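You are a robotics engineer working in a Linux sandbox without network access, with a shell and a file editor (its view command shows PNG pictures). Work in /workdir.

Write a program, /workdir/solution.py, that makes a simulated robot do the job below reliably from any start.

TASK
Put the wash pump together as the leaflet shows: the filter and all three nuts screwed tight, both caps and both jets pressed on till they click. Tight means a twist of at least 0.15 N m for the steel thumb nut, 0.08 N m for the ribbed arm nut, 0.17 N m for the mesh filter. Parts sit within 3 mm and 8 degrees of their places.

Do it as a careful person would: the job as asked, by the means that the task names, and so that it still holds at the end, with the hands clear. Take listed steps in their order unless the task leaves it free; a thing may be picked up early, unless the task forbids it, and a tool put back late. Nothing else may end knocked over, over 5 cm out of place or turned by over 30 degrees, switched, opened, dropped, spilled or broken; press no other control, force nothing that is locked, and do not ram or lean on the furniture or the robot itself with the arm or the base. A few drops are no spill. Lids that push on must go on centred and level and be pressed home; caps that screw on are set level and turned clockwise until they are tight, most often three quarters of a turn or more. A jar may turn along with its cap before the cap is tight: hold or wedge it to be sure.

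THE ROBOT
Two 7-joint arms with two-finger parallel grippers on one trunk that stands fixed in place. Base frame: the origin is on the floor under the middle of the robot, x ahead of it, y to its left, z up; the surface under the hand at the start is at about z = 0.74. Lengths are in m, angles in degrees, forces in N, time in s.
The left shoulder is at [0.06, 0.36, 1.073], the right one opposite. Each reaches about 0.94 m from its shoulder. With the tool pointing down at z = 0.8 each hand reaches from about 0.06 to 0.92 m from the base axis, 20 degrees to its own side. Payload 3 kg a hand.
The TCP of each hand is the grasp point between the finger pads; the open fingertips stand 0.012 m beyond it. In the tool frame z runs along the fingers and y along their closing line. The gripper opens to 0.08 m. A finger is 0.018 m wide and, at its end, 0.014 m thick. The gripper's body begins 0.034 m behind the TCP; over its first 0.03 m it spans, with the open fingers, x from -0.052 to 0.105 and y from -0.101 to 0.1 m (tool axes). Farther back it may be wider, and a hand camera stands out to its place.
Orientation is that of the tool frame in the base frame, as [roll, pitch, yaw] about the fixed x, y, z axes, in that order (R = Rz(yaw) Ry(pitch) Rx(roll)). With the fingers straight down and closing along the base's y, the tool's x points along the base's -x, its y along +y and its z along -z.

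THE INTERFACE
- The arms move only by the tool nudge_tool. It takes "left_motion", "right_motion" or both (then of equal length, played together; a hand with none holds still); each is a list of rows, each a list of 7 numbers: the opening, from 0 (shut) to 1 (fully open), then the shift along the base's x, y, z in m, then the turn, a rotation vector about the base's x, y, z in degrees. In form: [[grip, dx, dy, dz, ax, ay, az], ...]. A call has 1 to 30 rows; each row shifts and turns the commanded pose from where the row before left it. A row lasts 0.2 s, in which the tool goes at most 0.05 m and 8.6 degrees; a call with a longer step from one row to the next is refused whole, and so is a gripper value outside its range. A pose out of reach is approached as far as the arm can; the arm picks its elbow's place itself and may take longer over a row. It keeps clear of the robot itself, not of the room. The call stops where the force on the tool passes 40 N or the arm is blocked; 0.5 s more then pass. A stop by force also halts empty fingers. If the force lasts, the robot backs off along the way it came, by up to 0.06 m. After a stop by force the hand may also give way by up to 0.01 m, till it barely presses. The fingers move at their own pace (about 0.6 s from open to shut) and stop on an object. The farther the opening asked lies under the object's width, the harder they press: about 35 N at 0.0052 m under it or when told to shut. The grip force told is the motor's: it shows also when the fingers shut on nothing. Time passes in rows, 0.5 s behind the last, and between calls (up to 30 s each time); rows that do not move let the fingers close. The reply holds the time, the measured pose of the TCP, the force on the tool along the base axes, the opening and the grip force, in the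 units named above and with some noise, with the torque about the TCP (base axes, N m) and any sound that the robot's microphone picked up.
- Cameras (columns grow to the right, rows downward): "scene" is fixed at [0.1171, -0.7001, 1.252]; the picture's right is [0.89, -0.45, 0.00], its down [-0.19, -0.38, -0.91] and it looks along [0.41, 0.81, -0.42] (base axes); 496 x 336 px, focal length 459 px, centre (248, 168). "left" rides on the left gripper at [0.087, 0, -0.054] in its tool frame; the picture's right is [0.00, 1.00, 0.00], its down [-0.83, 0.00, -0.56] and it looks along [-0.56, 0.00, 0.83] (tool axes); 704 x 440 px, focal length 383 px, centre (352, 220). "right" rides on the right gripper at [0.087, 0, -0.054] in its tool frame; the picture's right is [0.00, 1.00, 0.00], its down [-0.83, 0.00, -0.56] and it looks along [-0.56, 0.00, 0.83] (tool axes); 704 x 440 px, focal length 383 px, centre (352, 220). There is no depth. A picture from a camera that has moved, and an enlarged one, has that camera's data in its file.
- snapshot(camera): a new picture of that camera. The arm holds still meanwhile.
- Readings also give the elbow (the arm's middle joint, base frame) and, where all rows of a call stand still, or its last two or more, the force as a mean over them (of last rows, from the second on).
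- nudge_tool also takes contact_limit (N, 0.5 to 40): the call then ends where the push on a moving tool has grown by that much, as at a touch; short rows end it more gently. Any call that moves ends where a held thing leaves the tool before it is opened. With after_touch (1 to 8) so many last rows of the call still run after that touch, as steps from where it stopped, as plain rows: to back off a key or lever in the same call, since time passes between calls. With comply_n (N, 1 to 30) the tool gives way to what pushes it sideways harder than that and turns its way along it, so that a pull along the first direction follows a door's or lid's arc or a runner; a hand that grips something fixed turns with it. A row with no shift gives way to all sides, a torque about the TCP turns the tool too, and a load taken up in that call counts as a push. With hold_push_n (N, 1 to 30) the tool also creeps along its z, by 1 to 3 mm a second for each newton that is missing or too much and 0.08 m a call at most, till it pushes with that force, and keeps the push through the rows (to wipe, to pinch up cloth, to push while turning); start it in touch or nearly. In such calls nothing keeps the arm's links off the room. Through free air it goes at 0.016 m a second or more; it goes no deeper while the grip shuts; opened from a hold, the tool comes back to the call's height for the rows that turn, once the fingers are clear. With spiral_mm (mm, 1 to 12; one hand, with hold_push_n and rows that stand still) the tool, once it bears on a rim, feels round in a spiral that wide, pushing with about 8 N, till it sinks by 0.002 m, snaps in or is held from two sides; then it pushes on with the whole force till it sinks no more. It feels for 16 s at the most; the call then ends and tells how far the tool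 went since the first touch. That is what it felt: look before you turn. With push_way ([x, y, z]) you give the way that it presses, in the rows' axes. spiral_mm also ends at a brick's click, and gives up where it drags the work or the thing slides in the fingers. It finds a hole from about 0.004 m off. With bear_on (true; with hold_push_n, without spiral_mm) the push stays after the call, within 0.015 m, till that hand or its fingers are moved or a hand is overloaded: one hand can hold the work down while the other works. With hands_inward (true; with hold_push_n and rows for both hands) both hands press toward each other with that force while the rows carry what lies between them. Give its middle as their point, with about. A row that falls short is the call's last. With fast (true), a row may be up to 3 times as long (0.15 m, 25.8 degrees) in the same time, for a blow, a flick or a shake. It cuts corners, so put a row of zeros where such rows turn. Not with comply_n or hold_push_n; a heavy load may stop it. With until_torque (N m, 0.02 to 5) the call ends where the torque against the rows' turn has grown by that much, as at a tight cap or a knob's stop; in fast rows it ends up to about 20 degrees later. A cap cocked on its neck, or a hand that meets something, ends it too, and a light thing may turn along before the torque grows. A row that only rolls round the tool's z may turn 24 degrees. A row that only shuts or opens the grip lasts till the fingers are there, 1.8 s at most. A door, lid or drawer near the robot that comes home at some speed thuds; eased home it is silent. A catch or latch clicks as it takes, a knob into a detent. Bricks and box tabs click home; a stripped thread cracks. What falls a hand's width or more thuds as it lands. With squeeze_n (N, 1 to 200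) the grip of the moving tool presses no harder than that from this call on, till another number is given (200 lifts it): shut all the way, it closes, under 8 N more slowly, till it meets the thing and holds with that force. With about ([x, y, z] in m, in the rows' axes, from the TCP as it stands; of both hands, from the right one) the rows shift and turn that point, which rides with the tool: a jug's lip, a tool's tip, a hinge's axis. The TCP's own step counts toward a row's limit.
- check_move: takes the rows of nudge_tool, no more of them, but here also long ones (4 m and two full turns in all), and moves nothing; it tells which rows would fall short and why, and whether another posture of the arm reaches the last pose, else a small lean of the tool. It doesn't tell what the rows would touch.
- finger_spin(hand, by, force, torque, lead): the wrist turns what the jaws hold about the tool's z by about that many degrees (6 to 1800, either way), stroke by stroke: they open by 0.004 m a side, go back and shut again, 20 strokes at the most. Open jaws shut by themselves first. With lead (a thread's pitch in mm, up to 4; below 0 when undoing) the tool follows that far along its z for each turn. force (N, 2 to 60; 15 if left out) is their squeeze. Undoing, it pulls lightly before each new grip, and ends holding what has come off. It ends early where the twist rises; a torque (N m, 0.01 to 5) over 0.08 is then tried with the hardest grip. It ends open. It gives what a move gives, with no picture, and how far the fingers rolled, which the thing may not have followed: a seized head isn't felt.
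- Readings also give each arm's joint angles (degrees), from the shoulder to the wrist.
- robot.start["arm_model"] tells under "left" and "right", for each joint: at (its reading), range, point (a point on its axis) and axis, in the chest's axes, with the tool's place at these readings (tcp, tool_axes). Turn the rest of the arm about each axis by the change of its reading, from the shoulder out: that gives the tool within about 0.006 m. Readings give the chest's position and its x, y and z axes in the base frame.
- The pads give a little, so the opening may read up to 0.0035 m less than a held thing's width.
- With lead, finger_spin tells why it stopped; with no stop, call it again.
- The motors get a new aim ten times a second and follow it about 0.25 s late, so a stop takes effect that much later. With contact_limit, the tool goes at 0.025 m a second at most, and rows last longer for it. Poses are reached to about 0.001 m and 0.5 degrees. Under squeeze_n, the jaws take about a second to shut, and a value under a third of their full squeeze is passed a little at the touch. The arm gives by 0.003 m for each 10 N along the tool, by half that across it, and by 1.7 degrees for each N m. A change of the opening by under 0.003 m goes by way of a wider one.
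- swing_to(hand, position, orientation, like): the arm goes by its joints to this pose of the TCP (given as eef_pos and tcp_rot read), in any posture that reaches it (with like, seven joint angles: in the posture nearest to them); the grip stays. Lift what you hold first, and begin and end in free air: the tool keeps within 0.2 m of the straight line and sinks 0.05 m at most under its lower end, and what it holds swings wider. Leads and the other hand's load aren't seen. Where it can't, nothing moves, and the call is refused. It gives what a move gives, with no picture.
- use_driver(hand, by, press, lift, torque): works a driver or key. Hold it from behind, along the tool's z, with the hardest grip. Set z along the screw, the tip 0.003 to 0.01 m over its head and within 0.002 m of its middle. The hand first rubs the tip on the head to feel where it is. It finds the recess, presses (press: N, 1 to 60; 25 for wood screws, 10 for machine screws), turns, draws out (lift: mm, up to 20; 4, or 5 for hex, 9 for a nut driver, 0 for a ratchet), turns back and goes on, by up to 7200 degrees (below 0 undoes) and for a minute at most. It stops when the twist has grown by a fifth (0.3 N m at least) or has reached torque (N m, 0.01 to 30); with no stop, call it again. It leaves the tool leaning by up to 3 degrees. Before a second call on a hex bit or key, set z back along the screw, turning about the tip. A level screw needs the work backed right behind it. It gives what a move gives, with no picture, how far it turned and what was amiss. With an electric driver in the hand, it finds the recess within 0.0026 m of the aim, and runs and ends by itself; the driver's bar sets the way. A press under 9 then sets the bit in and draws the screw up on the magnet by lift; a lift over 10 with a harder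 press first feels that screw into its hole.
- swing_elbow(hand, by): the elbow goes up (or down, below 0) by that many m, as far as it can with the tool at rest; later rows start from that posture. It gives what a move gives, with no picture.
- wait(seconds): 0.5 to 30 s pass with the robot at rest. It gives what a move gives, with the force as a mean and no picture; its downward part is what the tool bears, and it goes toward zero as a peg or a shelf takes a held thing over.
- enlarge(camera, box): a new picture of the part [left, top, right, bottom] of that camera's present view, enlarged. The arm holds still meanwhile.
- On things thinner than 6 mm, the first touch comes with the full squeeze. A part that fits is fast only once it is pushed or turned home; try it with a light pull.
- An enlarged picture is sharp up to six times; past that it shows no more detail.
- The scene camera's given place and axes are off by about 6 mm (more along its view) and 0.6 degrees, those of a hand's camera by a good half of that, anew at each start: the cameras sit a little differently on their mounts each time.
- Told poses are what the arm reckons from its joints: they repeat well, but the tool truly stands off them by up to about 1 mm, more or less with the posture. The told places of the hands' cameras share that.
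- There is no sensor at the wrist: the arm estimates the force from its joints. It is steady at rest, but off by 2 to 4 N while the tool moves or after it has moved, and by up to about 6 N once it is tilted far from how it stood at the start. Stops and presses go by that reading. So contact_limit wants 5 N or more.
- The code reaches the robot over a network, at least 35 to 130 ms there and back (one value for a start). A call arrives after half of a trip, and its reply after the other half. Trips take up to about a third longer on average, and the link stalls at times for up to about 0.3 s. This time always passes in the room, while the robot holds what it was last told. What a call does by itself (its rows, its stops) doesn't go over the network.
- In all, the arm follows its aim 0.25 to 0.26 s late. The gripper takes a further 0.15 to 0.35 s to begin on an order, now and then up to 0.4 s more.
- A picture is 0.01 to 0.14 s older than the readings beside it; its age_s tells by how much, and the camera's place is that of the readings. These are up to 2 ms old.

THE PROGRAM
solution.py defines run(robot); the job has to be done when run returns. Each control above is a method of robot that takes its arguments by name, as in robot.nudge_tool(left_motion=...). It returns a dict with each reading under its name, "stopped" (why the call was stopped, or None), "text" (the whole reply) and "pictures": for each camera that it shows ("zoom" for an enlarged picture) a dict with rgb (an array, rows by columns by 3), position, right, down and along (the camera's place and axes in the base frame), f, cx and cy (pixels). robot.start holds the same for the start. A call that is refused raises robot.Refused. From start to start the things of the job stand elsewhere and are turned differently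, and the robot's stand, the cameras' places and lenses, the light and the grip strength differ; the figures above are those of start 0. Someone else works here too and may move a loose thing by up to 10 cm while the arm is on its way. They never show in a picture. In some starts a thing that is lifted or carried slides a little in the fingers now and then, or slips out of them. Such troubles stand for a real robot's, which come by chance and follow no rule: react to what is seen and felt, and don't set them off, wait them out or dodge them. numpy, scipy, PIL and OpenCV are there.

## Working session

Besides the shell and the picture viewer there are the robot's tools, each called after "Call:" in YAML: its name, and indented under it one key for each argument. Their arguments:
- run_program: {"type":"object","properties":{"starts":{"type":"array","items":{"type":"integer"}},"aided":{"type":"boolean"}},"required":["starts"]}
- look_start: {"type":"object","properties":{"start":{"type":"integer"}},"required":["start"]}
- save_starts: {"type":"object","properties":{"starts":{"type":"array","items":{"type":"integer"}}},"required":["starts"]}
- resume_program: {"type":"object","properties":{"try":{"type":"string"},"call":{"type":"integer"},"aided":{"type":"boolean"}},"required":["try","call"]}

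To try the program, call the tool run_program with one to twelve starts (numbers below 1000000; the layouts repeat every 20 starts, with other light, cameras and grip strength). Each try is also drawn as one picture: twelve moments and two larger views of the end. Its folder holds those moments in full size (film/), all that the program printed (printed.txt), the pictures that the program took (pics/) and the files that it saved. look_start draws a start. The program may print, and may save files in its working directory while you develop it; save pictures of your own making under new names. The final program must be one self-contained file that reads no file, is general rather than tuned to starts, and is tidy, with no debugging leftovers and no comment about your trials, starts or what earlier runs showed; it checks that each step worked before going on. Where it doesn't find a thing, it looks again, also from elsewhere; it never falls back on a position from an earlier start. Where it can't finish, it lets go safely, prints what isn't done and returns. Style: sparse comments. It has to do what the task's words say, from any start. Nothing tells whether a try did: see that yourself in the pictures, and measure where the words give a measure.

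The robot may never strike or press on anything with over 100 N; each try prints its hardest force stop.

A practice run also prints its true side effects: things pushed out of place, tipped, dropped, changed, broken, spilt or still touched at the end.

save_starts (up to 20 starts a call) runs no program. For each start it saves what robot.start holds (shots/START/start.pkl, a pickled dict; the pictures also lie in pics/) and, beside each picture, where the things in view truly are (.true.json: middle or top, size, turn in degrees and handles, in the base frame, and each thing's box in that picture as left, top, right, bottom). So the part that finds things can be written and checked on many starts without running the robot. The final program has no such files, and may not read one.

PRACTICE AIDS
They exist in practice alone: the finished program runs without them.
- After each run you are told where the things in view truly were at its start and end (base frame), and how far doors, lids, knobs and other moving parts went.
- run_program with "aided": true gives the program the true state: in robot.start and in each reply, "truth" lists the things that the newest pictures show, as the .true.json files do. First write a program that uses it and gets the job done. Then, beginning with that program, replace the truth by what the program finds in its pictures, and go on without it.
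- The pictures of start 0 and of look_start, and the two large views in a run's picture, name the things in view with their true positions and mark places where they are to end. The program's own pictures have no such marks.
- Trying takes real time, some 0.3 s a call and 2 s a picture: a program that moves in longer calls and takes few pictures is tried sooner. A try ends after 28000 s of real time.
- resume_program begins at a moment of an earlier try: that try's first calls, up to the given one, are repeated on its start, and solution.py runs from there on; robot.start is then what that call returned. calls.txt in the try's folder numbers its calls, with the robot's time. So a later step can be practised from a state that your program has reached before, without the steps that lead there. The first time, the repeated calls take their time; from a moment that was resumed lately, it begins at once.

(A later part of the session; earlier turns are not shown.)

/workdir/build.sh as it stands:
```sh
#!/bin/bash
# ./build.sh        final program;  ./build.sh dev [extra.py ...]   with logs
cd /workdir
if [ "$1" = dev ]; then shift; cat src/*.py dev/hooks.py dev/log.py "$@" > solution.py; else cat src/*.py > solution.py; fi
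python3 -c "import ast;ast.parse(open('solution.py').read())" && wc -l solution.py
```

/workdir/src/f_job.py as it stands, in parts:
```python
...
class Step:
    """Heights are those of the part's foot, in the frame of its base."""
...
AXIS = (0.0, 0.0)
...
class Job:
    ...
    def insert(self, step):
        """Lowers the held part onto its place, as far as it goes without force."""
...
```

```bash
cd /workdir && sed -n 1,380p src/f_job.py
```

```text
# ---------------------------------------------------------------- the job

@dataclass
class Step:
    """Heights are those of the part's foot, in the frame of its base."""
    name: str
    base: str
    site: tuple
    entry: float            # where it first meets the base
    stop: float             # how far the hand lowers it
    home: float
    hold: float             # the height of the grasp point over the foot
    width: float
    squeeze: float
    snaps: bool = False
    pitch: float = 0.0
    torque: float = 0.0
    spare: float = 6.0      # by how much the fingers open to let go


AXIS = (0.0, 0.0)
STEPS = [
    Step("seal", "housing", SHAFT, 46, 18.3, 12, 13.3, 22, 15, spare=3.5),
    Step("impeller", "housing", SHAFT, 46, 20, 20, 22.5, 16, 25),
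    Step("impeller cap", "housing", SHAFT, 46, 41.2, 40, 14, 15, 25, snaps=True),
    Step("cover", "housing", SHAFT, 50, 30, 30, 54, 18, 30),
    *[Step("thumb nut", "housing", stud, 48, 40, 34, 20, 23.7, 35, pitch=1.0, torque=0.15) for stud in STUDS],
    Step("valve", "housing", SEAT, 38, 14, 14, 38, 10, 20),
    Step("valve cap", "housing", SEAT, 38, 32, 30, 22, 31, 35, snaps=True),
    Step("filter", "housing", SUMP, 30, 13, 10, 45, 52, 16, pitch=6.0, torque=0.17),
    Step("strainer", "filter", AXIS, 46, 26, 26, 38.5, 16, 25),
    Step("thrust ring", "cover", AXIS, 76, 40, 40, 13.5, 30, 25),
    Step("spray arm", "cover", AXIS, 76, 50, 50, 14, 34, 30),
    Step("arm nut", "cover", AXIS, 76, 74.7, 66, 16, 29.4, 17, pitch=1.5, torque=0.08),
    *[Step("jet", "spray arm", at, 17, 9, 10, 14.5, 16, 35, snaps=True) for at in PEGS],
]
ARM = next(step for step in STEPS if step.name == "spray arm")
YAWS = np.arange(-150.0, 151, 5)
PITCHES = (-28.0, 48.0)     # how far the hand can tilt either way near the table
TRIES = 9


def fallen_grasp(part, rest, turn, pitch):
    """The hand's pose on a fallen part, and the width between the fingers: across the part, or over its ends."""
    shape, over_ends = part.shape, abs(turn) == 90 and tilt(rest) < 170
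    point = apply(part.pose @ rest, (0, 0, shape.height / 2) if over_ends else shape.waist)
    pose = frame(*point, heading(part.pose) + turn, pitch) @ frame(z=7)
    pose[2, 3] = max(pose[2, 3], lowest(pitch))
    return pose, np.ptp(apply(inv(pose) @ part.pose @ rest, shape.edges[:, :3])[:, 1])


def relocate(things, pose):
    """Gives the first thing that pose, and takes the others along."""
    change = pose @ inv(things[0].pose)
    for thing in things:
        thing.pose = change @ thing.pose


class Job:
    def __init__(self, robot):
        readings = dict(robot.start)
        self.robot, self.hands = robot, [Hand(robot, name, readings) for name in ("right", "left")]
        self.hand, self.todo = self.hands[1], list(STEPS)
        self.pump, self.loose, self.mistaken = [], [], []
        self.terrain, self.surveys, self.stale, self.fresh = None, 0, True, False
        self.held, self.grasp, self.grasp_seen, self.placed = None, None, None, None
        self.width, self.unloaded = 0.0, 0.0

    # ------------------------------------------------ getting about

    def tops(self, but=None):
        return np.vstack([self.terrain.tops] + [thing.tops for thing in self.pump + self.loose if thing is not but])

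    def travel(self, goal, opening=None):
        """Goes up, across at a safe height and down to the goal."""
        hand, heights = self.hand, [TABLE + 150]
        if hand.is_at(moved(goal, (0, 0, hand.position[2] - goal[2, 3]))):
            heights = [goal[2, 3]]
        elif self.terrain:
            load = (self.held.shape.half.max(), -self.grasp[2, 3]) if self.held else (0, 0)
            tops, pose, heights = self.tops(), hand.aim, []
            for shift, turn in [REST] + hand.rows_to(goal, pace=20):
                pose = moved(pose, shift, turn)
                heights.append(safe_height(tops, pose, max(hand.opening, opening or 0), load))
        start, end, over = (moved(pose, (0, 0, max(height - pose[2, 3], 0)))
                            for pose, height in ((hand.aim, max(heights)), (goal, max(heights)), (goal, heights[-1])))
        if start[2, 3] > hand.aim[2, 3] + 1:
            self.go(start)
        hand.follow(True)
        hand.opening = hand.opening if opening is None else opening
        self.check(hand.move(end))
        if not hand.is_at(end):
            hand.move(moved(hand.aim, (0, 0, 50)))
            hand.swing(moved(end, (0, 0, 50)))
        if hand.position[2] > over[2, 3] + 30:
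            self.go(over)
        if not hand.is_at(goal):
            self.go(goal, contact_limit=15)

    def hover(self, pose):
        """Goes as near to a pose to look from as the arm's reach and the room allow."""
        pose = self.hand.within_reach(pose)
        if self.terrain:
            pose[2, 3] = max(pose[2, 3], safe_height(self.tops(), pose, 80, (0, 0)))
        self.travel(self.hand.within_reach(pose), 80)

    def go(self, goal, **options):
        for _ in range(2):
            self.check(self.hand.move(goal, **options))
            if self.hand.is_at(goal):
                return
        raise Trouble("the arm does not reach")

    def check(self, reply=None):
        if self.held and self.hand.gap < self.width - 5:
            self.let_go(self.todo[0])
            raise Trouble("it left the fingers")
        if reply and reply["stopped"]:
            raise Trouble("the hand met something")

    def use(self, hand):
        if hand is not self.hand:
            self.travel(self.hand.rest)
            self.hand = hand

    # ------------------------------------------------ finding things

    def survey(self):
        """Looks over the table with both hands, from other places each time."""
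        y, yaw = [(200, 0), (150, -25), (230, 25)][self.surveys % 3]
        self.surveys += 1
        views = {}
        for hand in self.hands if not self.terrain else sorted(self.hands, key=lambda hand: hand is not self.hand):
            self.use(hand)
            views[hand] = []
            for x in (740, 570, 400):
                self.hover(aimed_at((x, y * hand.side, TABLE), 420, yaw * hand.side, 22))
                views[hand].append(hand.look())
        self.find_housing(list(views.values()))
        for hand in reversed(self.hands):
            if not hand.calibrated:
                self.use(hand)
                self.calibrate()
        self.find_parts(list(views.values()))
        self.terrain = Terrain(sum(views.values(), []), self.pump + self.loose)
        self.stale = False

    def find_housing(self, groups):
        shape, found = SHAPES["housing"], []
        for views in groups:
            for _, pose in spot(views, "housing", 2):
                view = max(views, key=lambda view: view.shows(apply(pose, shape.edges[:, :3])).sum())
                found.append(self.match_housing(view, pose, 14, (-3, 0, 3, 177, 180, 183)))
        pose, share = max(found, key=lambda match: match[1])
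        if share < 0.35:
            raise Trouble("the housing is not to be seen")
        self.pump = self.pump or [Thing("housing", pose)]
        relocate(self.pump, upright(pose, TABLE))

    def match_housing(self, view, pose, span, turns):
        rotor = self.rotor()
        fixed = [thing for thing in self.pump if thing not in rotor]
        shape = Assembly(fixed, fixed[0].pose) if fixed else SHAPES["housing"]
        screens = self.load(view) + [(thing.shape, pose @ inv(self.pump[0].pose) @ thing.pose) for thing in rotor]
        pose = search(view, shape, pose, span, turns, screens)
        if not view.hand.calibrated:
            pose = fit([view], shape, pose, (6, 6, 6, 0.5, 0.5, 2), 6.0, screens)[0]
        return fit([view], shape, pose, (3, 3, 1.5, 0.3, 0.3, 1.5), 2.5, screens)

    def rotor(self):
        return [thing for thing in self.pump if thing.name in ("spray arm", "jet")]

    def load(self, view):
        return [(self.held.shape, view.tool @ self.grasp)] if self.held else []

    def calibrate(self):
        """Finds how the camera sits on the hand, from views of the housing."""
        hand, housing, views = self.hand, self.pump[0].pose, []
        middle = apply(housing, (0, 0, DECK))
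        for turn, pitch, aside in ((100, 0, 0), (55, 22, 30), (20, 0, -30), (-15, -10, 30), (-50, 12, -30), (-85, 0, 0)):
            yaw = hand.easy_yaw(middle) + hand.side * turn
            self.hover(aimed_at(middle, 215, yaw, pitch) @ frame(y=aside))
            views.append(hand.look())

        def unpack(x):
            return moved(MOUNT, x[:3], x[3:6]), moved(housing, x[6:9], (0, 0, x[9]))

        def misfit(x):
            mount, pose = unpack(x)
            deck, out = pose @ frame(z=DECK), [x[:3] / 3, x[3:6] / 0.4, x[8:9] + housing[2, 3] - TABLE]
            for tool, seen in sights:
                seen = tool @ mount @ seen
                out += [(seen[:3, 3] - deck[:3, 3]) / 0.25, turn_between(deck, seen) / 0.1]
            return np.concatenate(out)

        for span in (14, 3, 2):
            matches = [(view, *self.match_housing(view, housing, span, (-2, 0, 2))) for view in views]
            best = max(share for _, _, share in matches)
            sights = [(view.tool, inv(view.camera) @ pose @ frame(z=DECK))
                      for view, pose, share in matches if share > max(0.4, 0.75 * best)]
            result = least_squares(misfit, np.zeros(10), loss="soft_l1")
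            hand.mount, housing = unpack(result.x)
        if len(sights) < 5 or abs(result.fun).max() > 14:
            hand.mount = MOUNT
            raise Trouble("the views of the housing do not agree")
        hand.calibrated = True
        relocate(self.pump, housing)

    def find_parts(self, groups):
        """Shares out the likeliest places among the parts; a part is likelier near where it was last seen."""
        names, found = [step.name for step in self.todo[bool(self.placed):]], []
        for view in sum(groups, []):
            view.masked = silhouettes(view, self.pump, 1)
        for name in set(names):
            before = [thing.place for thing in self.loose if thing.name == name]
            for score, pose in (place for views in groups for place in spot(views, name)):
                distance = min((norm(pose[:2, 3] - place[:2]) for place in before), default=np.inf)
                found.append((score * (1 + 3 * np.exp(-(distance / 130) ** 2)), name, pose))
        self.loose = []
        for score, name, pose in sorted(found, key=lambda entry: -entry[0]):
            others = self.pump[:1] + self.loose + [thing for thing in self.mistaken if thing.name == name]
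            if score > 0.08 and name in names and not any(other.covers(pose[:3, 3], 6) for other in others):
                names.remove(name)
                self.loose.append(Thing(name, pose))

    def neighbours(self, part):
        return [thing for thing in self.pump + self.loose if thing is not part and norm(thing.place - part.place) < 160]

    def locate(self, part):
        """Looks at a part from three sides; returns the way it lies, or None if it is not there."""
        hand, views = self.hand, []
        for turn in (-120, 0, 120):
            self.hover(aimed_at(part.place + [0, 0, 10], 220, hand.easy_yaw(part.place) + turn))
            views.append(hand.look(corners(*part), 30))
        pose, rest, share = resting_pose(views, part, self.neighbours(part))
        if share < 0.38:
            return None
        part.pose = pose
        self.terrain.forget(part)
        return rest

    def sight(self, part, view, span):
        """Updates the pose of a part on the table; tells whether it is there."""
        shape = part.shape
        turns = {0: [0], 90: range(0, 90, 3), 180: (-6, -3, 0, 3, 6)}[shape.period]
        screens = self.neighbours(part)
        pose = search(view, shape, part.pose, span, turns, screens) if span else part.pose
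        pose, share = fit([view], shape, pose, (3, 3, 0.4, 0.05, 0.05, 3 * bool(shape.period)), 2.0, screens)
        if share > 0.4:
            part.pose = upright(pose)
        return share > 0.4

    def sight_pump(self, span):
        view = self.hand.look()
        pose, share = self.match_housing(view, upright(self.pump[0].pose), span, (-2, 0, 2))
        if share < 0.5:
            wide = self.match_housing(view, upright(self.pump[0].pose), 30, range(-20, 21, 3))
            pose, share = max((pose, share), wide, key=lambda match: match[1])
        if share < 0.35:
            raise Trouble("the housing is not where it was")
        relocate(self.pump, upright(pose))
        if self.rotor():
            self.sight_arm(view)

    def sight_arm(self, view):
        """Finds how the spray arm has turned on its spindle."""
        arm, cover = self.rotor()[0], next(thing for thing in self.pump if thing.name == "cover")
        screens = [thing for thing in self.pump if thing.name in ("arm nut", "jet")] + self.load(view)
        start = frame(*apply(cover.pose, (0, 0, ARM.home)), heading(arm.pose))
        for turns in (range(-2, 3), range(-16, 17), np.arange(-90, 90, 1.5)):
            pose = search(view, arm.shape, start, 2, turns, screens)
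            pose, share = fit([view], arm.shape, pose, (0.2, 0.2, 0.3, 0.1, 0.1, 2), 2.0, screens)
            if share > 0.55:
                relocate(self.rotor(), upright(pose))
                return
        raise Trouble("the spray arm is not to be made out")

    # ------------------------------------------------ choosing hands and yaws

    def base(self, step):
        return next(thing for thing in self.pump if thing.name == step.base)

    def site(self, step, z):
        return apply(self.base(step).pose, (*step.site, z))

    def pick_yaw(self, hand, step, part):
        """The best yaw to take the part with, and its merit."""
        easy = hand.easy_yaw(part.place)
        rooms = clearances(self.tops(part), part.place + [0, 0, step.hold], step.width + 12, easy + YAWS, part.shape.radius)
        if step.name == "spray arm":
            rooms -= 0.3 * np.maximum(abs(wrap(easy + YAWS - heading(part.pose), 180)) - 5, 0)
        merits = rooms - (YAWS / 90) ** 2 - hand.strain(part.place)
        return easy + YAWS[merits.argmax()], merits.max()

    def place_yaws(self, hand, step):
        """The yaws from which to fit the part, with the room at each; a screw needs room for its strokes."""
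        point = self.site(step, min(step.stop, step.home + 3) + step.hold)
        yaws = hand.easy_yaw(point) + YAWS
        rooms = clearances(self.tops(), point, step.width + step.spare, yaws, 0 if step.pitch else 8)
        if step.pitch:
            rooms = np.lib.stride_tricks.sliding_window_view(np.pad(rooms, 6, constant_values=-9), 13).min(1)
        dx, dy, _ = self.pump[0].place - point
        outward = np.minimum(dx * np.cos(np.radians(yaws)) + dy * np.sin(np.radians(yaws)) + 40, 0)
        return yaws, rooms, rooms - (YAWS / 90) ** 2 - hand.strain(point) + 0.03 * outward

    def sweep(self, step):
        """The first and the last yaw of a clockwise stroke."""
        yaws, rooms, merits = self.place_yaws(self.hand, step)
        enough = min(rooms[merits.argmax()], 6)
        first = last = merits.argmax()
        for _ in range(12):
            first += rooms[min(first + 1, len(yaws) - 1)] >= enough
            last -= rooms[max(last - 1, 0)] >= enough
        return yaws[first] + 30, yaws[last] - 30

    def fetch(self, step):
        """Takes the step's part with a hand that can fit it; the other hand brings it near if need be."""
        for _ in range(2):
            parts = [thing for thing in self.loose if thing.name == step.name]
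            if not parts:
                self.mistaken = []
                raise Trouble(f"no {step.name} is to be seen")
            fitting = {hand: self.place_yaws(hand, step)[2].max() for hand in self.hands}
            taking = {(hand, part): self.pick_yaw(hand, step, part)[1] for hand in self.hands for part in parts}
            fitter, taker, part = max(((fitter, *pair) for fitter in self.hands for pair in taking),
                                      key=lambda plan: fitting[plan[0]] + taking[plan[1:]] - 7 * (plan[0] is not plan[1]))
            self.use(taker)
            self.pick(step, part)
            if taker is fitter:
                return
            self.put_down(step)
        raise Trouble(f"no hand both takes and fits the {step.name}")

    # ------------------------------------------------ taking and leaving

    def pick(self, step, part):
        hand = self.hand

        def above(height):
            return frame(*part.place[:2], part.place[2] + step.hold + height, yaw)

        yaw = self.pick_yaw(hand, step, part)[0]
        self.travel(above(110 - step.hold + part.shape.height / 2), step.width + 12)
        view = hand.look()
        if not self.sight(part, view, 12):
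            raise Trouble(f"the {step.name} is not where it was")
        if self.terrain.changed(view, self.pump + self.loose, part.place) and not self.fresh:
            raise Trouble("something has moved")
        yaw = self.pick_yaw(hand, step, part)[0]
        self.travel(above(part.shape.height + 32 - step.hold))
        for height, span in ((0, 4), (None, 0)):
            if not self.sight(part, hand.look(corners(*part), 8), span):
                raise Trouble(f"the {step.name} is not where it was")
            if height is not None:
                self.go(above(height), contact_limit=10)
        self.take_hold(part, step.width, step.squeeze)
        self.note_grasp()

    def take_hold(self, part, width, squeeze):
        hand = self.hand
        hand.grip(0, squeeze_n=squeeze)
        if not -4.5 < hand.gap - width < 2:
            hand.grip(width + 10)
            raise Trouble(f"the fingers did not close on the {part.name}")
        (self.pump if part in self.pump else self.loose).remove(part)
        self.held, self.placed, self.width = part, None, width
        self.grasp = self.grasp_seen = inv(hand.pose) @ part.pose

    def note_grasp(self):
        """Notes how the part sits in the fingers, which have centred it between them."""
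        self.grasp[1, 3] = 0
        self.grasp_seen = self.see_grasp(self.grasp, (0,))[0]
        self.grasp[1, 3] = self.grasp_seen[1, 3]

    def see_grasp(self, grasp, drops):
        shape = self.held.shape
        view = self.hand.look(corners(shape, self.hand.pose @ grasp), 6).from_hand()
        slack = (0.03, 0.5, 1.0, 0.1, 0.3, 1.0 * bool(shape.period))
```

```bash
cd /workdir && sed -n 380,730p src/f_job.py
```

```text
        slack = (0.03, 0.5, 1.0, 0.1, 0.3, 1.0 * bool(shape.period))
        fits = [fit([view], shape, moved(grasp, (0, 0, -drop)), slack, 1.5) for drop in drops]
        return max(fits, key=lambda match: match[1])

    def check_grasp(self):
        """Follows a part that has slid in the fingers."""
        seen, share = self.see_grasp(self.grasp_seen, (0, 2, 4, -2))
        shift, turn = seen[:3, 3] - self.grasp_seen[:3, 3], turn_between(self.grasp_seen, seen)
        if share > 0.3 and (norm(shift) > 0.7 or norm(turn) > 1.5):
            self.grasp, self.grasp_seen = moved(self.grasp, shift, turn), seen

    def carrying(self, point, yaw):
        """The hand's pose that has the held part upright, with its foot at the point."""
        return frame(*point, yaw + heading(self.grasp)) @ inv(self.grasp)

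    def let_go(self, step):
        hand, part = self.hand, self.held
        part.pose, self.held = hand.pose @ self.grasp, None
        on_pump = norm(part.place[:2] - self.site(step, 0)[:2]) < 8
        if on_pump:
            self.placed = part
            self.pump.append(part)
        else:
            part.pose = upright(part.pose, TABLE)
            self.loose.append(part)
        hand.grip(self.width + (step.spare if on_pump else 10))

    def put_down(self, step):
        """Stands the held part on a free piece of the mat that both hands reach."""
        hand, shape, cells = self.hand, self.held.shape, self.terrain.cells
        room = self.terrain.room(self.pump + self.loose)
        far = np.max([other.distance(cells) for other in self.hands], axis=0)
        merit = np.minimum(room - shape.half.max(), 55) - 0.5 * np.maximum(far - 700, 0) - 0.02 * abs(cells[..., 0] - 450)
        spot = Thing(step.name, frame(*cells[np.unravel_index(merit.argmax(), merit.shape)]))
        yaws = hand.easy_yaw(spot.place) + YAWS
        merits = clearances(self.tops(), spot.place + [0, 0, step.hold], step.width + 12, yaws) - (YAWS / 90) ** 2
        for k, yaw in enumerate(yaws):
            spot.pose = frame(*spot.place, yaw + heading(self.grasp))
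            cols, rows = np.int32((spot.tops[:, :2] - AREA[0]) / Terrain.CELL + 0.5).T
            merits[k] += min(room[np.clip(rows, 0, room.shape[0] - 1), np.clip(cols, 0, room.shape[1] - 1)].min(), 20)
        yaw = yaws[merits.argmax()]
        self.travel(self.carrying(spot.place + [0, 0, 12], yaw))
        self.check_grasp()
        hand.move(self.carrying(spot.place - [0, 0, 2], yaw), pace=2, contact_limit=6)
        self.let_go(step)

    # ------------------------------------------------ standing fallen parts up

    def stand_up(self, step, part):
        """Makes sure of a part, and tips it bit by bit till it is upright if it has fallen over."""
        self.use(min(self.hands, key=lambda hand: hand.strain(part.place)))
        bench = None
        for _ in range(8):
            rest = self.locate(part)
            if rest is None:
                self.mistaken += [part] * (bench is None)
                raise Trouble(f"the {step.name} is not where it seemed to be")
            if tilt(rest) < 5:
                return
            bench = self.bench(part) if bench is None else bench
            if tilt(rest) > 170:
                part.pose = frame(*part.place, heading(bench))
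            if norm(part.place - bench[:3, 3]) < 25 and abs(wrap(heading(part.pose) - heading(bench))) < 20:
                self.shift(step, part, rest, bench, 0, PITCHES)
            else:
                self.shift(step, part, rest, bench, self.free_side(part, rest), (0, 0))
        raise Trouble(f"the {step.name} does not stand up")

    def bench(self, part):
        """A free place on the mat, and a yaw at which the hand can tilt both ways there."""
        hand, tops, benches = self.hand, self.tops(part), []
        cells = self.terrain.cells[::4, ::4]
        room = self.terrain.room([thing for thing in self.pump + self.loose if thing is not part])[::4, ::4]
        merits = 0.2 * np.minimum(room, 65) - 0.05 * np.maximum(abs(hand.distance(cells) - 480) - 90, 0)
        best = np.argsort(-merits, axis=None)[:120]
        for point, merit in zip(cells.reshape(-1, 3)[best], merits.ravel()[best]):
            yaws = hand.easy_yaw(point) - hand.side * np.array([45, 25, 65])
            rooms = np.min([clearances(tops, [*point[:2], lowest(pitch)], 60, yaws, 0, pitch) for pitch in PITCHES], axis=0)
            benches.append((merit + rooms.max() - 0.005 * norm(point - part.place), frame(*point, yaws[rooms.argmax()])))
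        return max(benches, key=lambda entry: entry[0])[1]

    def free_side(self, part, rest):
        """The turn against a fallen part's heading at which the hand takes it best."""
        turns, merits = (0, 180, 90, -90), []
        for turn in turns:
            pose, width = fallen_grasp(part, rest, turn, 0)
            room = clearances(self.tops(part), pose[:3, 3], width + 10, [heading(pose)])[0]
            awkward = abs(wrap(heading(pose) - self.hand.easy_yaw(part.place))) > 155
            merits.append(room - 4 * (abs(turn) == 90) - 30 * awkward)
        return turns[np.argmax(merits)]

    def shift(self, step, part, rest, bench, turn, pitches):
        """Takes a fallen part with the hand at the first pitch, and leaves it on the bench at the second."""
        hand = self.hand
        pose, width = fallen_grasp(part, rest, turn, pitches[0])
        self.come_down(pose, width + 10)
        self.take_hold(part, width, 20)
        self.go(moved(hand.aim, (0, 0, 40)))
        pitch = min(pitches[1], pitches[0] + tilt(rest))
        goal = frame(*bench[:2, 3], 0, heading(bench) + turn, pitch)
        goal[2, 3] = max(TABLE - 1 - apply(goal @ self.grasp @ rest, part.shape.edges[:, :3])[:, 2].min(), lowest(pitch))
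        self.come_down(goal)
        self.grasp = self.grasp @ rest @ frame(z=part.shape.height / 2)
        self.let_go(step)
        self.go(moved(hand.aim, (0, 0, 60)))

    def come_down(self, goal, opening=None):
        """Tilts the hand well over the goal, and lowers it gently."""
        above = moved(goal, (0, 0, 50))
        self.travel(upright(above), opening)
        self.go(above)
        self.go(moved(goal, (0, 0, 6)), contact_limit=12)
        self.hand.move(goal, pace=2, contact_limit=6)
        self.check()

    # ------------------------------------------------ fitting

    def fitting_yaw(self, step):
        if step.pitch:
            return self.sweep(step)[0]
        yaws, _, merits = self.place_yaws(self.hand, step)
        period = self.held.shape.period
        if period:
            merits = merits - 50 * (abs(wrap(yaws + heading(self.grasp) - heading(self.pump[0].pose), period)) > 2.6)
        return yaws[merits.argmax()]

    def goal(self, step, z, yaw):
        if self.held.shape.period:
            yaw += wrap(heading(self.pump[0].pose) - yaw - heading(self.grasp), self.held.shape.period)
        return self.carrying(self.site(step, z), yaw)

    def depth(self, step):
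        """The height of the held part's foot on its base."""
        return (inv(self.base(step).pose) @ self.hand.pose @ self.grasp)[2, 3]

    def insert(self, step):
        """Lowers the held part onto its place, as far as it goes without force."""
        hand = self.hand
        pump_top = max(thing.tops[:, 2].max() for thing in self.pump) - self.base(step).place[2]
        self.travel(self.goal(step, pump_top + 25, self.fitting_yaw(step)))
        self.sight_pump(12)
        yaw = self.fitting_yaw(step)
        self.travel(self.goal(step, step.entry + 15, yaw))
        for attempt in range(3):
            self.sight_pump(3)
            self.check_grasp()
            self.go(self.goal(step, step.entry + 3, yaw))
            hand.clicked, self.unloaded = False, hand.force[2]
            hand.move(self.goal(step, step.stop - 0.7, yaw), pace=2, contact_limit=6)
            if not self.is_in(step) and (attempt or step.pitch):
                hand.play([REST] * 3, hold_push_n=8, spiral_mm=2 + attempt)
                self.lift(step.stop - 0.7 - self.depth(step), 2)
            if self.is_in(step) or not self.draw_off(step):
                return
        raise Trouble(f"the {step.name} does not go on")

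    def draw_off(self, step):
        """Lifts the held part off its place, unless it holds fast there."""
        depth = self.depth(step)
        if self.lift(step.entry + 6 - depth, 3)["stopped"] and self.depth(step) < step.entry + 3:
            self.lift(depth - self.depth(step), 2)
            return False
        self.go(moved(self.hand.aim, (0, 0, step.entry + 15 - self.depth(step))))
        self.hand.follow(True)
        return True

    def is_in(self, step):
        self.check()
        return self.hand.clicked or self.depth(step) < step.stop + 1.8

    def lift(self, by, pace):
        """Moves up or down till the hand feels resistance."""
        return self.hand.move(moved(self.hand.aim, (0, 0, by)), pace=pace, contact_limit=6)

    def press(self):
        """Pushes down, harder and harder, till it clicks."""
        hand = self.hand
        for _ in range(12):
            if hand.clicked or hand.force[2] - self.unloaded > 27:
                break
            hand.play([((0, 0, -1.2), REST[1]), REST, REST])
        hand.play([((0, 0, 0.25 * max(hand.force[2] - self.unloaded, 0)), REST[1])])
        return hand.clicked

    def press_with_fingertips(self, step):
        hand = self.hand
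        yaws, _, merits = self.place_yaws(hand, step)
        top = self.placed.place + [0, 0, self.placed.shape.height + 12]
        self.travel(frame(*top + [0, 0, 8], yaws[merits.argmax()]), 0)
        hand.clicked, self.unloaded = False, hand.force[2]
        self.lift(-10, 2)
        self.press()

    def screw(self, step, over):
        """Turns the part down, stroke by stroke, till it has resisted twice with more than its torque."""
        hand, resisted = self.hand, 0
        first, last = self.sweep(step)
        angle, opening = first - last, step.width + step.spare
        lead = step.pitch * angle / 360

        def start(left):
            return frame(*self.site(step, step.home + max(left, min(over, 3)) + step.hold), first)

        def roll(by, pace):
            count = int(np.ceil(abs(by) / pace))
            return [(REST[0], (0, 0, by / count))] * count

        self.travel(start(over), opening)
        for left in over - lead * np.arange(int((over + 1.2) / lead) + 4):
            if left - lead > 0.6:
                sink = start(left - lead)[:3, 3] - start(left)[:3, 3]
                rows = [(*REST, 0), *roll(-angle, 24), (sink, REST[1]), (*REST, opening), *roll(angle, 24), REST]
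                self.check(hand.play(rows, squeeze_n=step.squeeze))
                continue
            hand.grip(0, squeeze_n=step.squeeze)
            stopped = hand.play(roll(-angle, 12), until_torque=max(step.torque + 0.03, 0.16))["stopped"]
            resisted = resisted + 1 if stopped else 0
            if resisted >= 2 and first - hand.yaw < 30:
                # The fingers slip before the twist can do harm.
                hand.play(roll(-20, 7))
                hand.grip(opening)
                return True
            self.check(hand.play([(*REST, opening), *roll(first - hand.yaw + 0.01, 24), REST]))
            self.go(start(left))
        return over < 0.5

    def inspect(self, step):
        """Looks at the placed part from above; returns how far it stands over its home."""
        hand, part = self.hand, self.placed
        point = self.site(step, step.home + part.shape.height + 50)
        yaw = hand.yaw if norm(hand.position[:2] - point[:2]) < 8 else self.sweep(step)[0]
        self.travel(frame(*point, yaw), step.width + step.spare)
        self.sight_pump(3)
        view = hand.look(corners(part.shape, frame(*self.site(step, step.stop), heading(part.pose))), 14)
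        screens = [thing for thing in self.pump if thing is not part]
        slack, best = (0.3, 0.3, 2, 0.5, 0.5, 2 * bool(part.shape.period)), (None, 0.0)
        for z in np.arange(step.home, step.entry + 2, 2.0):
            match = fit([view], part.shape, frame(*self.site(step, z), heading(part.pose)), slack, 1.5, screens)
            best = max(best, match, key=lambda match: match[1])
            if best[1] > 0.5 and z > step.stop:
                break
        if best[1] < 0.35:
            self.pump.remove(part)
            self.loose.append(part)
            self.placed = None
            raise Trouble(f"the {step.name} is not on the pump")
        over = (inv(self.base(step).pose) @ best[0])[2, 3] - step.home
        part.pose = frame(*self.site(step, step.home + over * (over > 1)), heading(best[0]))
        return over

    def set_on(self, step):
        hand = self.hand
        self.insert(step)
        if step.snaps:
            self.press()
        if step.pitch:
            first, last = self.sweep(step)
            point, lead = (hand.aim @ self.grasp)[:3, 3], np.array([0, 0, step.pitch / 360])
            hand.move(*(self.carrying(point - lead * (first - yaw), yaw) for yaw in np.linspace(first, last, 7)[1:]))
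        self.let_go(step)

    def reach_placed(self, step):
        yaws, _, merits = self.place_yaws(self.hand, step)
        self.travel(frame(*self.placed.place + [0, 0, step.hold], yaws[merits.argmax()]), step.width + step.spare)

    def set_on_anew(self, step):
        self.reach_placed(step)
        self.take_hold(self.placed, step.width, step.squeeze)
        self.note_grasp()
        if self.draw_off(step):
            self.set_on(step)
        else:
            self.let_go(step)

    def askew(self):
        """The turn that would bring the spray arm into line with the housing."""
        return wrap(heading(self.pump[0].pose) - heading(self.rotor()[0].pose), 180)

    def line_up_arm(self, step):
        hand, arm, turn = self.hand, self.rotor()[0].pose, self.askew()
        self.reach_placed(step)
        hand.grip(0, squeeze_n=step.squeeze)
        hand.move(*(arm @ frame(yaw=k * turn) @ inv(arm) @ hand.aim for k in (0.25, 0.5, 0.75, 1)), contact_limit=8)
        hand.grip(step.width + step.spare)
        relocate(self.rotor(), arm @ frame(yaw=turn))

    def finish(self, step):
        """Checks the placed part, and brings it home if it is not there yet."""
        tight, pressed, before = not step.pitch, False, np.inf
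        for _ in range(6):
            over = self.inspect(step)
            loose_play = max(step.stop - step.home, 1) + 2.5 if step.snaps or step.pitch else 1.5
            if over > loose_play or step.pitch and over > max(before - 0.5, 1.5):
                self.set_on_anew(step)
                before = np.inf
            elif step.snaps and not (self.hand.clicked or pressed and over < 0.5):
                self.press_with_fingertips(step)
                pressed = True
            elif not tight or step.pitch and over > 1:
                tight, before = self.screw(step, max(over, 0)), over
            elif step.base == "spray arm" and abs(self.askew()) > 2.5:
                self.line_up_arm(step)
            else:
                return
        raise Trouble(f"the {step.name} does not go home")

    def do(self, step):
        self.placed = None
        for attempt in range(TRIES):
            try:
                if self.held:
                    self.put_down(step)
                self.fresh, hand = self.stale, self.hand
                if self.stale:
                    self.survey()
                if self.placed:
                    self.use(hand)
                else:
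                    for part in [thing for thing in self.loose if attempt and thing.name == step.name]:
                        self.stand_up(step, part)
                    self.fetch(step)
                    self.set_on(step)
                self.finish(step)
                return True
            except (Trouble, self.robot.Refused) as trouble:
                print(f"{step.name}: {trouble}")
                self.stale = True
        return False

    def withdraw(self):
        """Leaves what the hand holds on the mat, if it can, and takes the hand away."""
        for action in (lambda: self.held and self.put_down(self.todo[0]), lambda: self.held and self.let_go(self.todo[0]),
                       lambda: self.travel(self.hand.rest)):
            try:
                action()
            except (Trouble, self.robot.Refused) as trouble:
                print(f"Withdrawing: {trouble}")

    def run(self):
        while self.todo and self.do(self.todo[0]):
            self.todo.pop(0)
        self.withdraw()
        print("Not done: " + ", ".join(step.name for step in self.todo) if self.todo else "The pump is put together.")


def run(robot):
    Job(robot).run()
```

```bash
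cd /workdir && cat dev/log.py dev/hooks.py dev/y2.py dev/vw.py dev/sub.py; cat dev/mock.py | head -80
```

```text
# ======== dev log
import traceback
T0 = time.time(); LOG = open('log.txt', 'w', buffering=1); CALLS = [0]; STATE = {}
def log(*a): print('%4d t%.0f' % (CALLS[0], STATE.get('clock', 0)), *a, file=LOG)
def say(*a): log(*a); print(*a)
_call = Hand.call
def call(h, control, **kw):
    try: r = _call(h, control, **kw)
    except Exception as e:
        log('REFUSED', control, e); raise
    CALLS[0] += 1; STATE['clock'] = r.get('clock', STATE.get('clock', 0))
    if r.get('truth'): STATE['truth'] = r['truth']
    if control not in ('snapshot', 'enlarge'):
        extra = [l for l in r['text'].split('\n') if not l.startswith(('left_', 'right_', 'chest', 'clock', 'stopped', 'stops so')) and 'joints allow' not in l]
        rows = kw.get(h.name + '_motion', [])
        log('   ', h.name[0], control[:5], len(rows), {k: v for k, v in kw.items() if 'motion' not in k and k != 'hand'} or '', show(h.pose), 'gap %.1f/%.0f' % (h.gap, r[h.name + '_grip_force']), r[h.name + '_ft_force'], r[h.name + '_ft_torque'], (r['stopped'] or '')[:90], [e[:160] for e in extra] or '')
    return r
Hand.call = call
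def truth(name, near=None):
    c = [(p, t) for t in STATE.get('truth', []) for n, p in true_poses([t]) if n == name]
    if not c: return '-'
    p, t = min(c, key=lambda c: norm(c[0][:3, 3] - near) if near is not None else 0)
    return 'TRUE(%.0f %.0f %.0f yaw %.0f tilt %.0f)' % (*p[:3, 3], heading(p), t['tilt'])
_fit2 = fit
def fit(views, shape, pose, slack, reach=2.0, screens=()):
    out, share = _fit2(views, shape, pose, slack, reach, screens)
    name = ([k for k, s in SHAPES.items() if s is shape] + ['housing'])[0]
    inhand = np.allclose(views[0].tool, np.eye(4))
    world = JOB[0].hand.pose @ out if inhand else out
    log('    fit#%d v%d' % (_count[0], getattr(views[0], 'n', 0)), name, show(out), '%.2f' % share, show(world) if inhand else '', truth(name, world[:3, 3]))
    return out, share
JOB = [None]
_rp = resting_pose
def resting_pose(views, part, screens):
    global fit
    keep, fit = fit, _fit
    try: r = _rp(views, part, screens)
    finally: fit = keep
    log('  resting v%d share %.2f' % (views[-1].n, r[2])); return r
def traced(name, after=None):
    f = getattr(Job, name)
    def g(s, *a, **k):
        JOB[0] = s; log(name, *[getattr(x, 'name', '') for x in a])
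        try: r = f(s, *a, **k)
        except Exception as e:
            log('  !', name, repr(e)); raise
        if after: after(s, r, *a)
        return r
    setattr(Job, name, g)
traced('locate', lambda s, r, p: log('  rest', None if r is None else round(tilt(r)), show(p.pose), truth(p.name, p.place)))
traced('bench', lambda s, r, p: log('  bench', show(r)))
for n in ('stand_up', 'shift', 'survey', 'put_down', 'press_with_fingertips', 'set_on_anew', 'line_up_arm', 'draw_off'): traced(n)
traced('screw', lambda s, r, *a: say('  tight', r, truth('housing')))
traced('calibrate', lambda s, r: log('  mount', np.round(s.hand.mount[:3, 3] - MOUNT[:3, 3], 2), np.round(turn_between(MOUNT, s.hand.mount), 2)))
traced('find_parts', lambda s, r, g: [log('  found', t.name, show(t.pose)) for t in s.loose])
traced('pick', lambda s, r, *a: log('  grasp', show(s.grasp), 'seen', show(s.grasp_seen)))
traced('check_grasp', lambda s, r: log('  grasp', show(s.grasp), 'seen', show(s.grasp_seen)))
traced('insert', lambda s, r, step: log('  depth %.1f' % s.depth(step)))
traced('press', lambda s, r: log('  clicked', r))
traced('inspect', lambda s, r, step: (log('  over %.2f' % r), STATE.__setitem__('over', r)))
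_do = Job.do
def do(s, step):
    JOB[0] = s
    ok = _do(s, step)
    say('%s %s %s over %.1f call %d t%.0f real %.0f' % ('ok  ' if ok else 'FAIL', step.name, s.hand.name[0], STATE.get('over', 99), CALLS[0], STATE['clock'], time.time() - T0))
    pickle.dump(dict(todo=len(s.todo) - 1, pump=[(t.name, t.pose) for t in s.pump], loose=[(t.name, t.pose) for t in s.loose], terrain=s.terrain and s.terrain.__dict__, hand=s.hand.name,
                     mounts=[h.mount for h in s.hands]), open('state_%d.pkl' % CALLS[0], 'wb'))
    return ok or (GO_ON and any(t.name == step.name for t in s.pump))
Job.do = do
GO_ON = True
_look = Hand.look
def look(h, *a, **k):
    v = _look(h, *a, **k); v.n = STATE['views'] = STATE.get('views', 0) + 1
    if SAVE:
        os.makedirs('views', exist_ok=True); s = JOB[0]
        pickle.dump(dict(hand=h.name, tool=v.tool, gap=v.gap, mount=h.mount, png=cv2.imencode('.png', v.rgb, [cv2.IMWRITE_PNG_COMPRESSION, 1])[1], f=v.f, cx=v.centre[0] + .5, cy=v.centre[1] + .5, truth=STATE.get('truth'),
            pump=[(t.name, t.pose) for t in s.pump], loose=[(t.name, t.pose) for t in s.loose], held=s.held and (s.held.name, s.grasp)), open('views/%d.pkl' % v.n, 'wb'))
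    return v
Hand.look = look
_changed = Terrain.changed
def changed(t, view, things, near):
    r = _changed(t, view, things, near)
    if r:
        log('  changed v%d' % view.n); pickle.dump(t.__dict__, open('views/%d_terrain.pkl' % view.n, 'wb'))
    return r
Terrain.changed = changed
START = int(os.getcwd().split('start')[-1]) if 'start' in os.getcwd() else -1
_run = run
def run(robot):
    try: _run(robot)
    except Exception:
        log(traceback.format_exc()); print(traceback.format_exc()[-400:])


# ======== dev hooks
import os, pickle, time
_fit = fit
_count = [0]
SAVE = True
def overlay(view, shape, pose, screens=(), col=(255, 0, 0), im=None):
    im = view.rgb.copy() if im is None else im
    e = view.edges_of(shape, pose, screens)
    if len(e):
        for u, v in view.project(apply(pose, e[:, :3])):
            cv2.circle(im, (int(u * 16), int(v * 16)), 9, col, -1, cv2.LINE_AA, 4)
    return im
def fit(views, shape, pose, slack, reach=2.0, screens=()):
    out, share = _fit(views, shape, pose, slack, reach, screens)
    if SAVE:
        name = ([k for k, s in SHAPES.items() if s is shape] + ['housing'])[0].replace(' ', '')
        _count[0] += 1
        im = np.ascontiguousarray(overlay(views[-1], shape, out, screens)[::-1, ::-1, ::-1])
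        cv2.putText(im, '%.2f' % share, (3, 430), 0, 0.6, (0, 255, 255), 2)
        os.makedirs('fits', exist_ok=True); cv2.imwrite('fits/%03d_%s.jpg' % (_count[0], name), im)
    return out, share
def show(T):
    return '(%.2f %.2f %.2f | %.2f %.2f %.1f)' % (*T[:3, 3], np.degrees(-T[1, 2]), np.degrees(T[0, 2]), heading(T))
NAMES = {'pump housing': 'housing', 'shaft seal': 'seal', 'pump impeller': 'impeller', 'pump cover': 'cover', 'spare spray arm': 'spray arm', 'drain valve': 'valve',
         'coarse strainer': 'strainer', 'steel thumb nut': 'thumb nut', 'ribbed arm nut': 'arm nut', 'spray jet': 'jet', 'mesh filter': 'filter'}
def true_poses(T):
    out = []
    for t in T:
        n = NAMES.get(t['name'], t['name'])
        P = frame(t['centre'][0] * 1000, t['centre'][1] * 1000, t['foot_top_z'][0] * 1000, t['yaw'])
        if n == 'housing': P = P @ frame(0, -10)
        out.append((n, P))
    return out

# ======== drop and stand-up experiment
def run(robot):
    s = Job(robot); JOB[0] = s
    try:
        s.survey()
        rng = np.random.default_rng(START)
        names = [['impeller cap', 'valve', 'filter', 'jet'], ['thumb nut', 'valve cap', 'strainer', 'arm nut'], ['jet', 'arm nut', 'valve', 'impeller'], ['thumb nut', 'filter', 'impeller cap', 'valve cap']][START % 4]
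        for name in names:
            step = next(t for t in STEPS if t.name == name)
            try:
                for k in range(3):
                    part = min([t for t in s.loose if t.name == name], key=lambda t: norm(t.place[:2] - (480, 0)))
                    s.use(min(s.hands, key=lambda h: h.strain(part.place))); h = s.hand
                    s.fresh = True
                    s.pick(step, part)
                    s.go(moved(h.aim, (0, 0, rng.choice([35, 45, 60]))))
                    h.move(h.aim @ frame(pitch=rng.choice([-28, 48, 48]) + 12 * (name in ('filter', 'strainer', 'impeller')) * k), opening=0)
                    r = h.play([(*REST, 80), REST, REST, REST, REST])
                    s.held = None; part.pose = upright(part.pose, TABLE); s.loose.append(part)
                    s.hover(aimed_at(part.place, 330, h.yaw)); h.look()
                    t = truth(name, part.place)
                    if 'tilt 0' not in t: break
                    part.pose = upright(min([p for n, p in true_poses(STATE['truth']) if n == name], key=lambda p: norm(p[:3, 3] - part.place)), TABLE)
                say('dropped', name, t, 't%.0f' % STATE['clock'])
            except (Trouble, robot.Refused) as e:
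                say(name, e)
                if s.held: s.put_down(step)
            for attempt in range(3):
                try:
                    if s.held: s.put_down(step)
                    s.survey()
                    for part in [t for t in s.loose if t.name == name]:
                        s.stand_up(step, part); say('  up', truth(name, part.place), 't%.0f' % STATE['clock'])
                    break
                except (Trouble, robot.Refused) as e:
                    say('  ', name, e)
    except Exception:
        log(traceback.format_exc()); print(traceback.format_exc()[-400:])
"""load saved views:  exec(open('dev/vw.py').read())"""
import glob,pickle,os,sys,re
SRC=''.join(open(f).read() for f in sorted(glob.glob('/workdir/src/*.py'))); exec(SRC); exec(open('/workdir/dev/hooks.py').read()); SAVE=False
class FakeHand:
    calibrated=True
def load_view(run,n):
    d=pickle.load(open('/workdir/runs/%s/views/%d.pkl'%(run,n),'rb'))
    h=FakeHand(); h.pose,h.gap,h.mount,h.name=d['tool'],d['gap'],d['mount'],d['hand']
    v=View(h,dict(rgb=cv2.imdecode(d['png'],1),f=d['f'],cx=d['cx'],cy=d['cy'])); v.d=d
    v.pump=[Thing(*t) for t in d['pump']]; v.loose=[Thing(*t) for t in d['loose']]
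    return v
def picks(run):
    """(name, [(view id, pose)...]) for each pick"""
    out=[];cur=None
    for l in open('/workdir/runs/%s/log.txt'%run):
        m=re.match(r'\s*\d+ t\d+ pick (.*)',l)
        if m: cur=[]; out.append(cur); continue
        if ' insert' in l or ' ! ' in l or 'put_down' in l: cur=None
        m=re.search(r'fit#\d+ v(\d+) ([a-z ]+) \((\S+) (\S+) (\S+) \| \S+ \S+ (\S+)\) (\S+) (\(?)',l)
        if m and cur is not None and not m[8]: cur.append((m[2],int(m[1]),frame(float(m[3]),float(m[4]),float(m[5]),float(m[6])),float(m[7])))
    return [c for c in out if len(c)==3]
def sub(path, old, new):
    path='/workdir/src/'+{'a':'a_geom','b':'b_view','c':'c_hand','d':'d_find','e':'e_plan','f':'f_job'}[path]+'.py'
    s=open(path).read(); assert s.count(old)==1, (s.count(old), old)
    open(path,'w').write(s.replace(old,new))
def method(name, new, path='f'):
    """replace a whole method"""
    import re
    p='/workdir/src/'+{'a':'a_geom','b':'b_view','c':'c_hand','d':'d_find','e':'e_plan','f':'f_job'}[path]+'.py'
    s=open(p).read(); m=list(re.finditer(r'^    def %s\(.*?(?=^    def |^    # ---|^    @|^\S|\Z)'%name,s,re.S|re.M)); assert len(m)==1,(name,len(m))
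    old=m[0].group(0); tail=old[len(old.rstrip('\n')):]
    open(p,'w').write(s.replace(old,(new.strip('\n')+tail) if new else ''))
"""kinematic smoke test: python3 dev/mock.py  (after ./build.sh dev)"""
import os,sys,pickle,glob,time
sys.path.insert(0,'/workdir'); import truthlib
os.makedirs('/tmp/mock',exist_ok=True); os.chdir('/tmp/mock')
exec(open('/workdir/solution.py').read()); SAVE=False
N=int(sys.argv[1]) if len(sys.argv)>1 else 22
SV=pickle.load(open(glob.glob('/workdir/runs/0[12][90]_start%d/survey.pkl'%N)[0],'rb'))
TRUE=[(k,p) for k,p in true_poses(truthlib.truth(N%20)) if k in SHAPES]
class Robot:
    class Refused(Exception): pass
    def __init__(s):
        s.start=pickle.load(open('/workdir/shots/0/start.pkl','rb')); s.r={k:v for k,v in s.start.items() if k.startswith(('left','right'))}; s.t=0
        s.yaw={'left':0,'right':0}
    def reply(s,**k): return dict(s.r,clock=s.t,stopped=None,text='heard: snap',**k)
    def nudge_tool(s,left_motion=None,right_motion=None,**k):
        n='left' if left_motion else 'right'; rows=left_motion or right_motion; assert 0<len(rows)<=30
        if 'until_torque' in k: rows=rows[:1]
        R=Rotation.from_euler('xyz',s.r[n+'_tcp_rot'],degrees=True); p=np.array(s.r[n+'_eef_pos'])
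        for g,*d in rows:
            assert 0<=g<=1 and norm(d[:3])<=.05 and (norm(d[3:])<=8.6 or norm(d[:5])==0 and abs(d[5])<=24),d
            p=p+d[:3]; R=Rotation.from_rotvec(d[3:],degrees=True)*R; s.yaw[n]+=d[5]; s.t+=.2
        s.t+=.6; s.r[n+'_tcp_rot']=R.as_euler('xyz',degrees=True).tolist(); s.r[n+'_eef_pos']=p.tolist()
        s.r[n+'_finger_gap']=g*.08 if g else JOB[0].todo[0].width/1000
        h=[h for h in JOB[0].hands if h.name==n][0]; q=list(s.r[n+'_joint angles']); q[6]=h.side*(s.yaw[n]-h.easy_yaw(p*1000))-45; s.r[n+'_joint angles']=q
        assert abs(q[6]+45)<166,q
        return dict(s.reply(),stopped='torque' if 'until_torque' in k else None)
    def snapshot(s,camera,box=None):
        p=np.array(s.r[camera+'_eef_pos'])*1000
        v=min(SV,key=lambda v:norm(v['tool'][:3,3]-p))
        return dict(text='',truth=v['truth'],pictures={camera:v['pic'],'zoom':v['pic']})
    enlarge=snapshot
def _fit2(views,shape,pose,*a): return pose,.9
def search(view,shape,pose,*a): return pose
def spot(views,name,count=5): return [(.9,p) for k,p in TRUE if k==name]
Terrain.changed=lambda *a:False
t=time.time(); run(Robot()); print(time.time()-t)
```

```bash
cd /workdir && export OPENBLAS_NUM_THREADS=1 && python3 - <<'E'
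import sys; sys.path.insert(0,'/workdir/dev'); from sub import *
sub('f','Step("arm nut", "cover", AXIS, 76, 74.7, 66, 16,','Step("arm nut", "cover", AXIS, 76, 74.7, 66.4, 16,')
E
./build.sh dev && python3 dev/mock.py 22 | tail -5; df -h /workdir | tail -1
```

```text
1712 solution.py
ok   arm nut l over -0.0 call 399 t381 real 3
ok   jet r over 0.0 call 423 t402 real 3
ok   jet l over 0.0 call 447 t425 real 3
The pump is put together.
3.18778657913208
/dev/vda        252G  4.7G   77G   6% /
```

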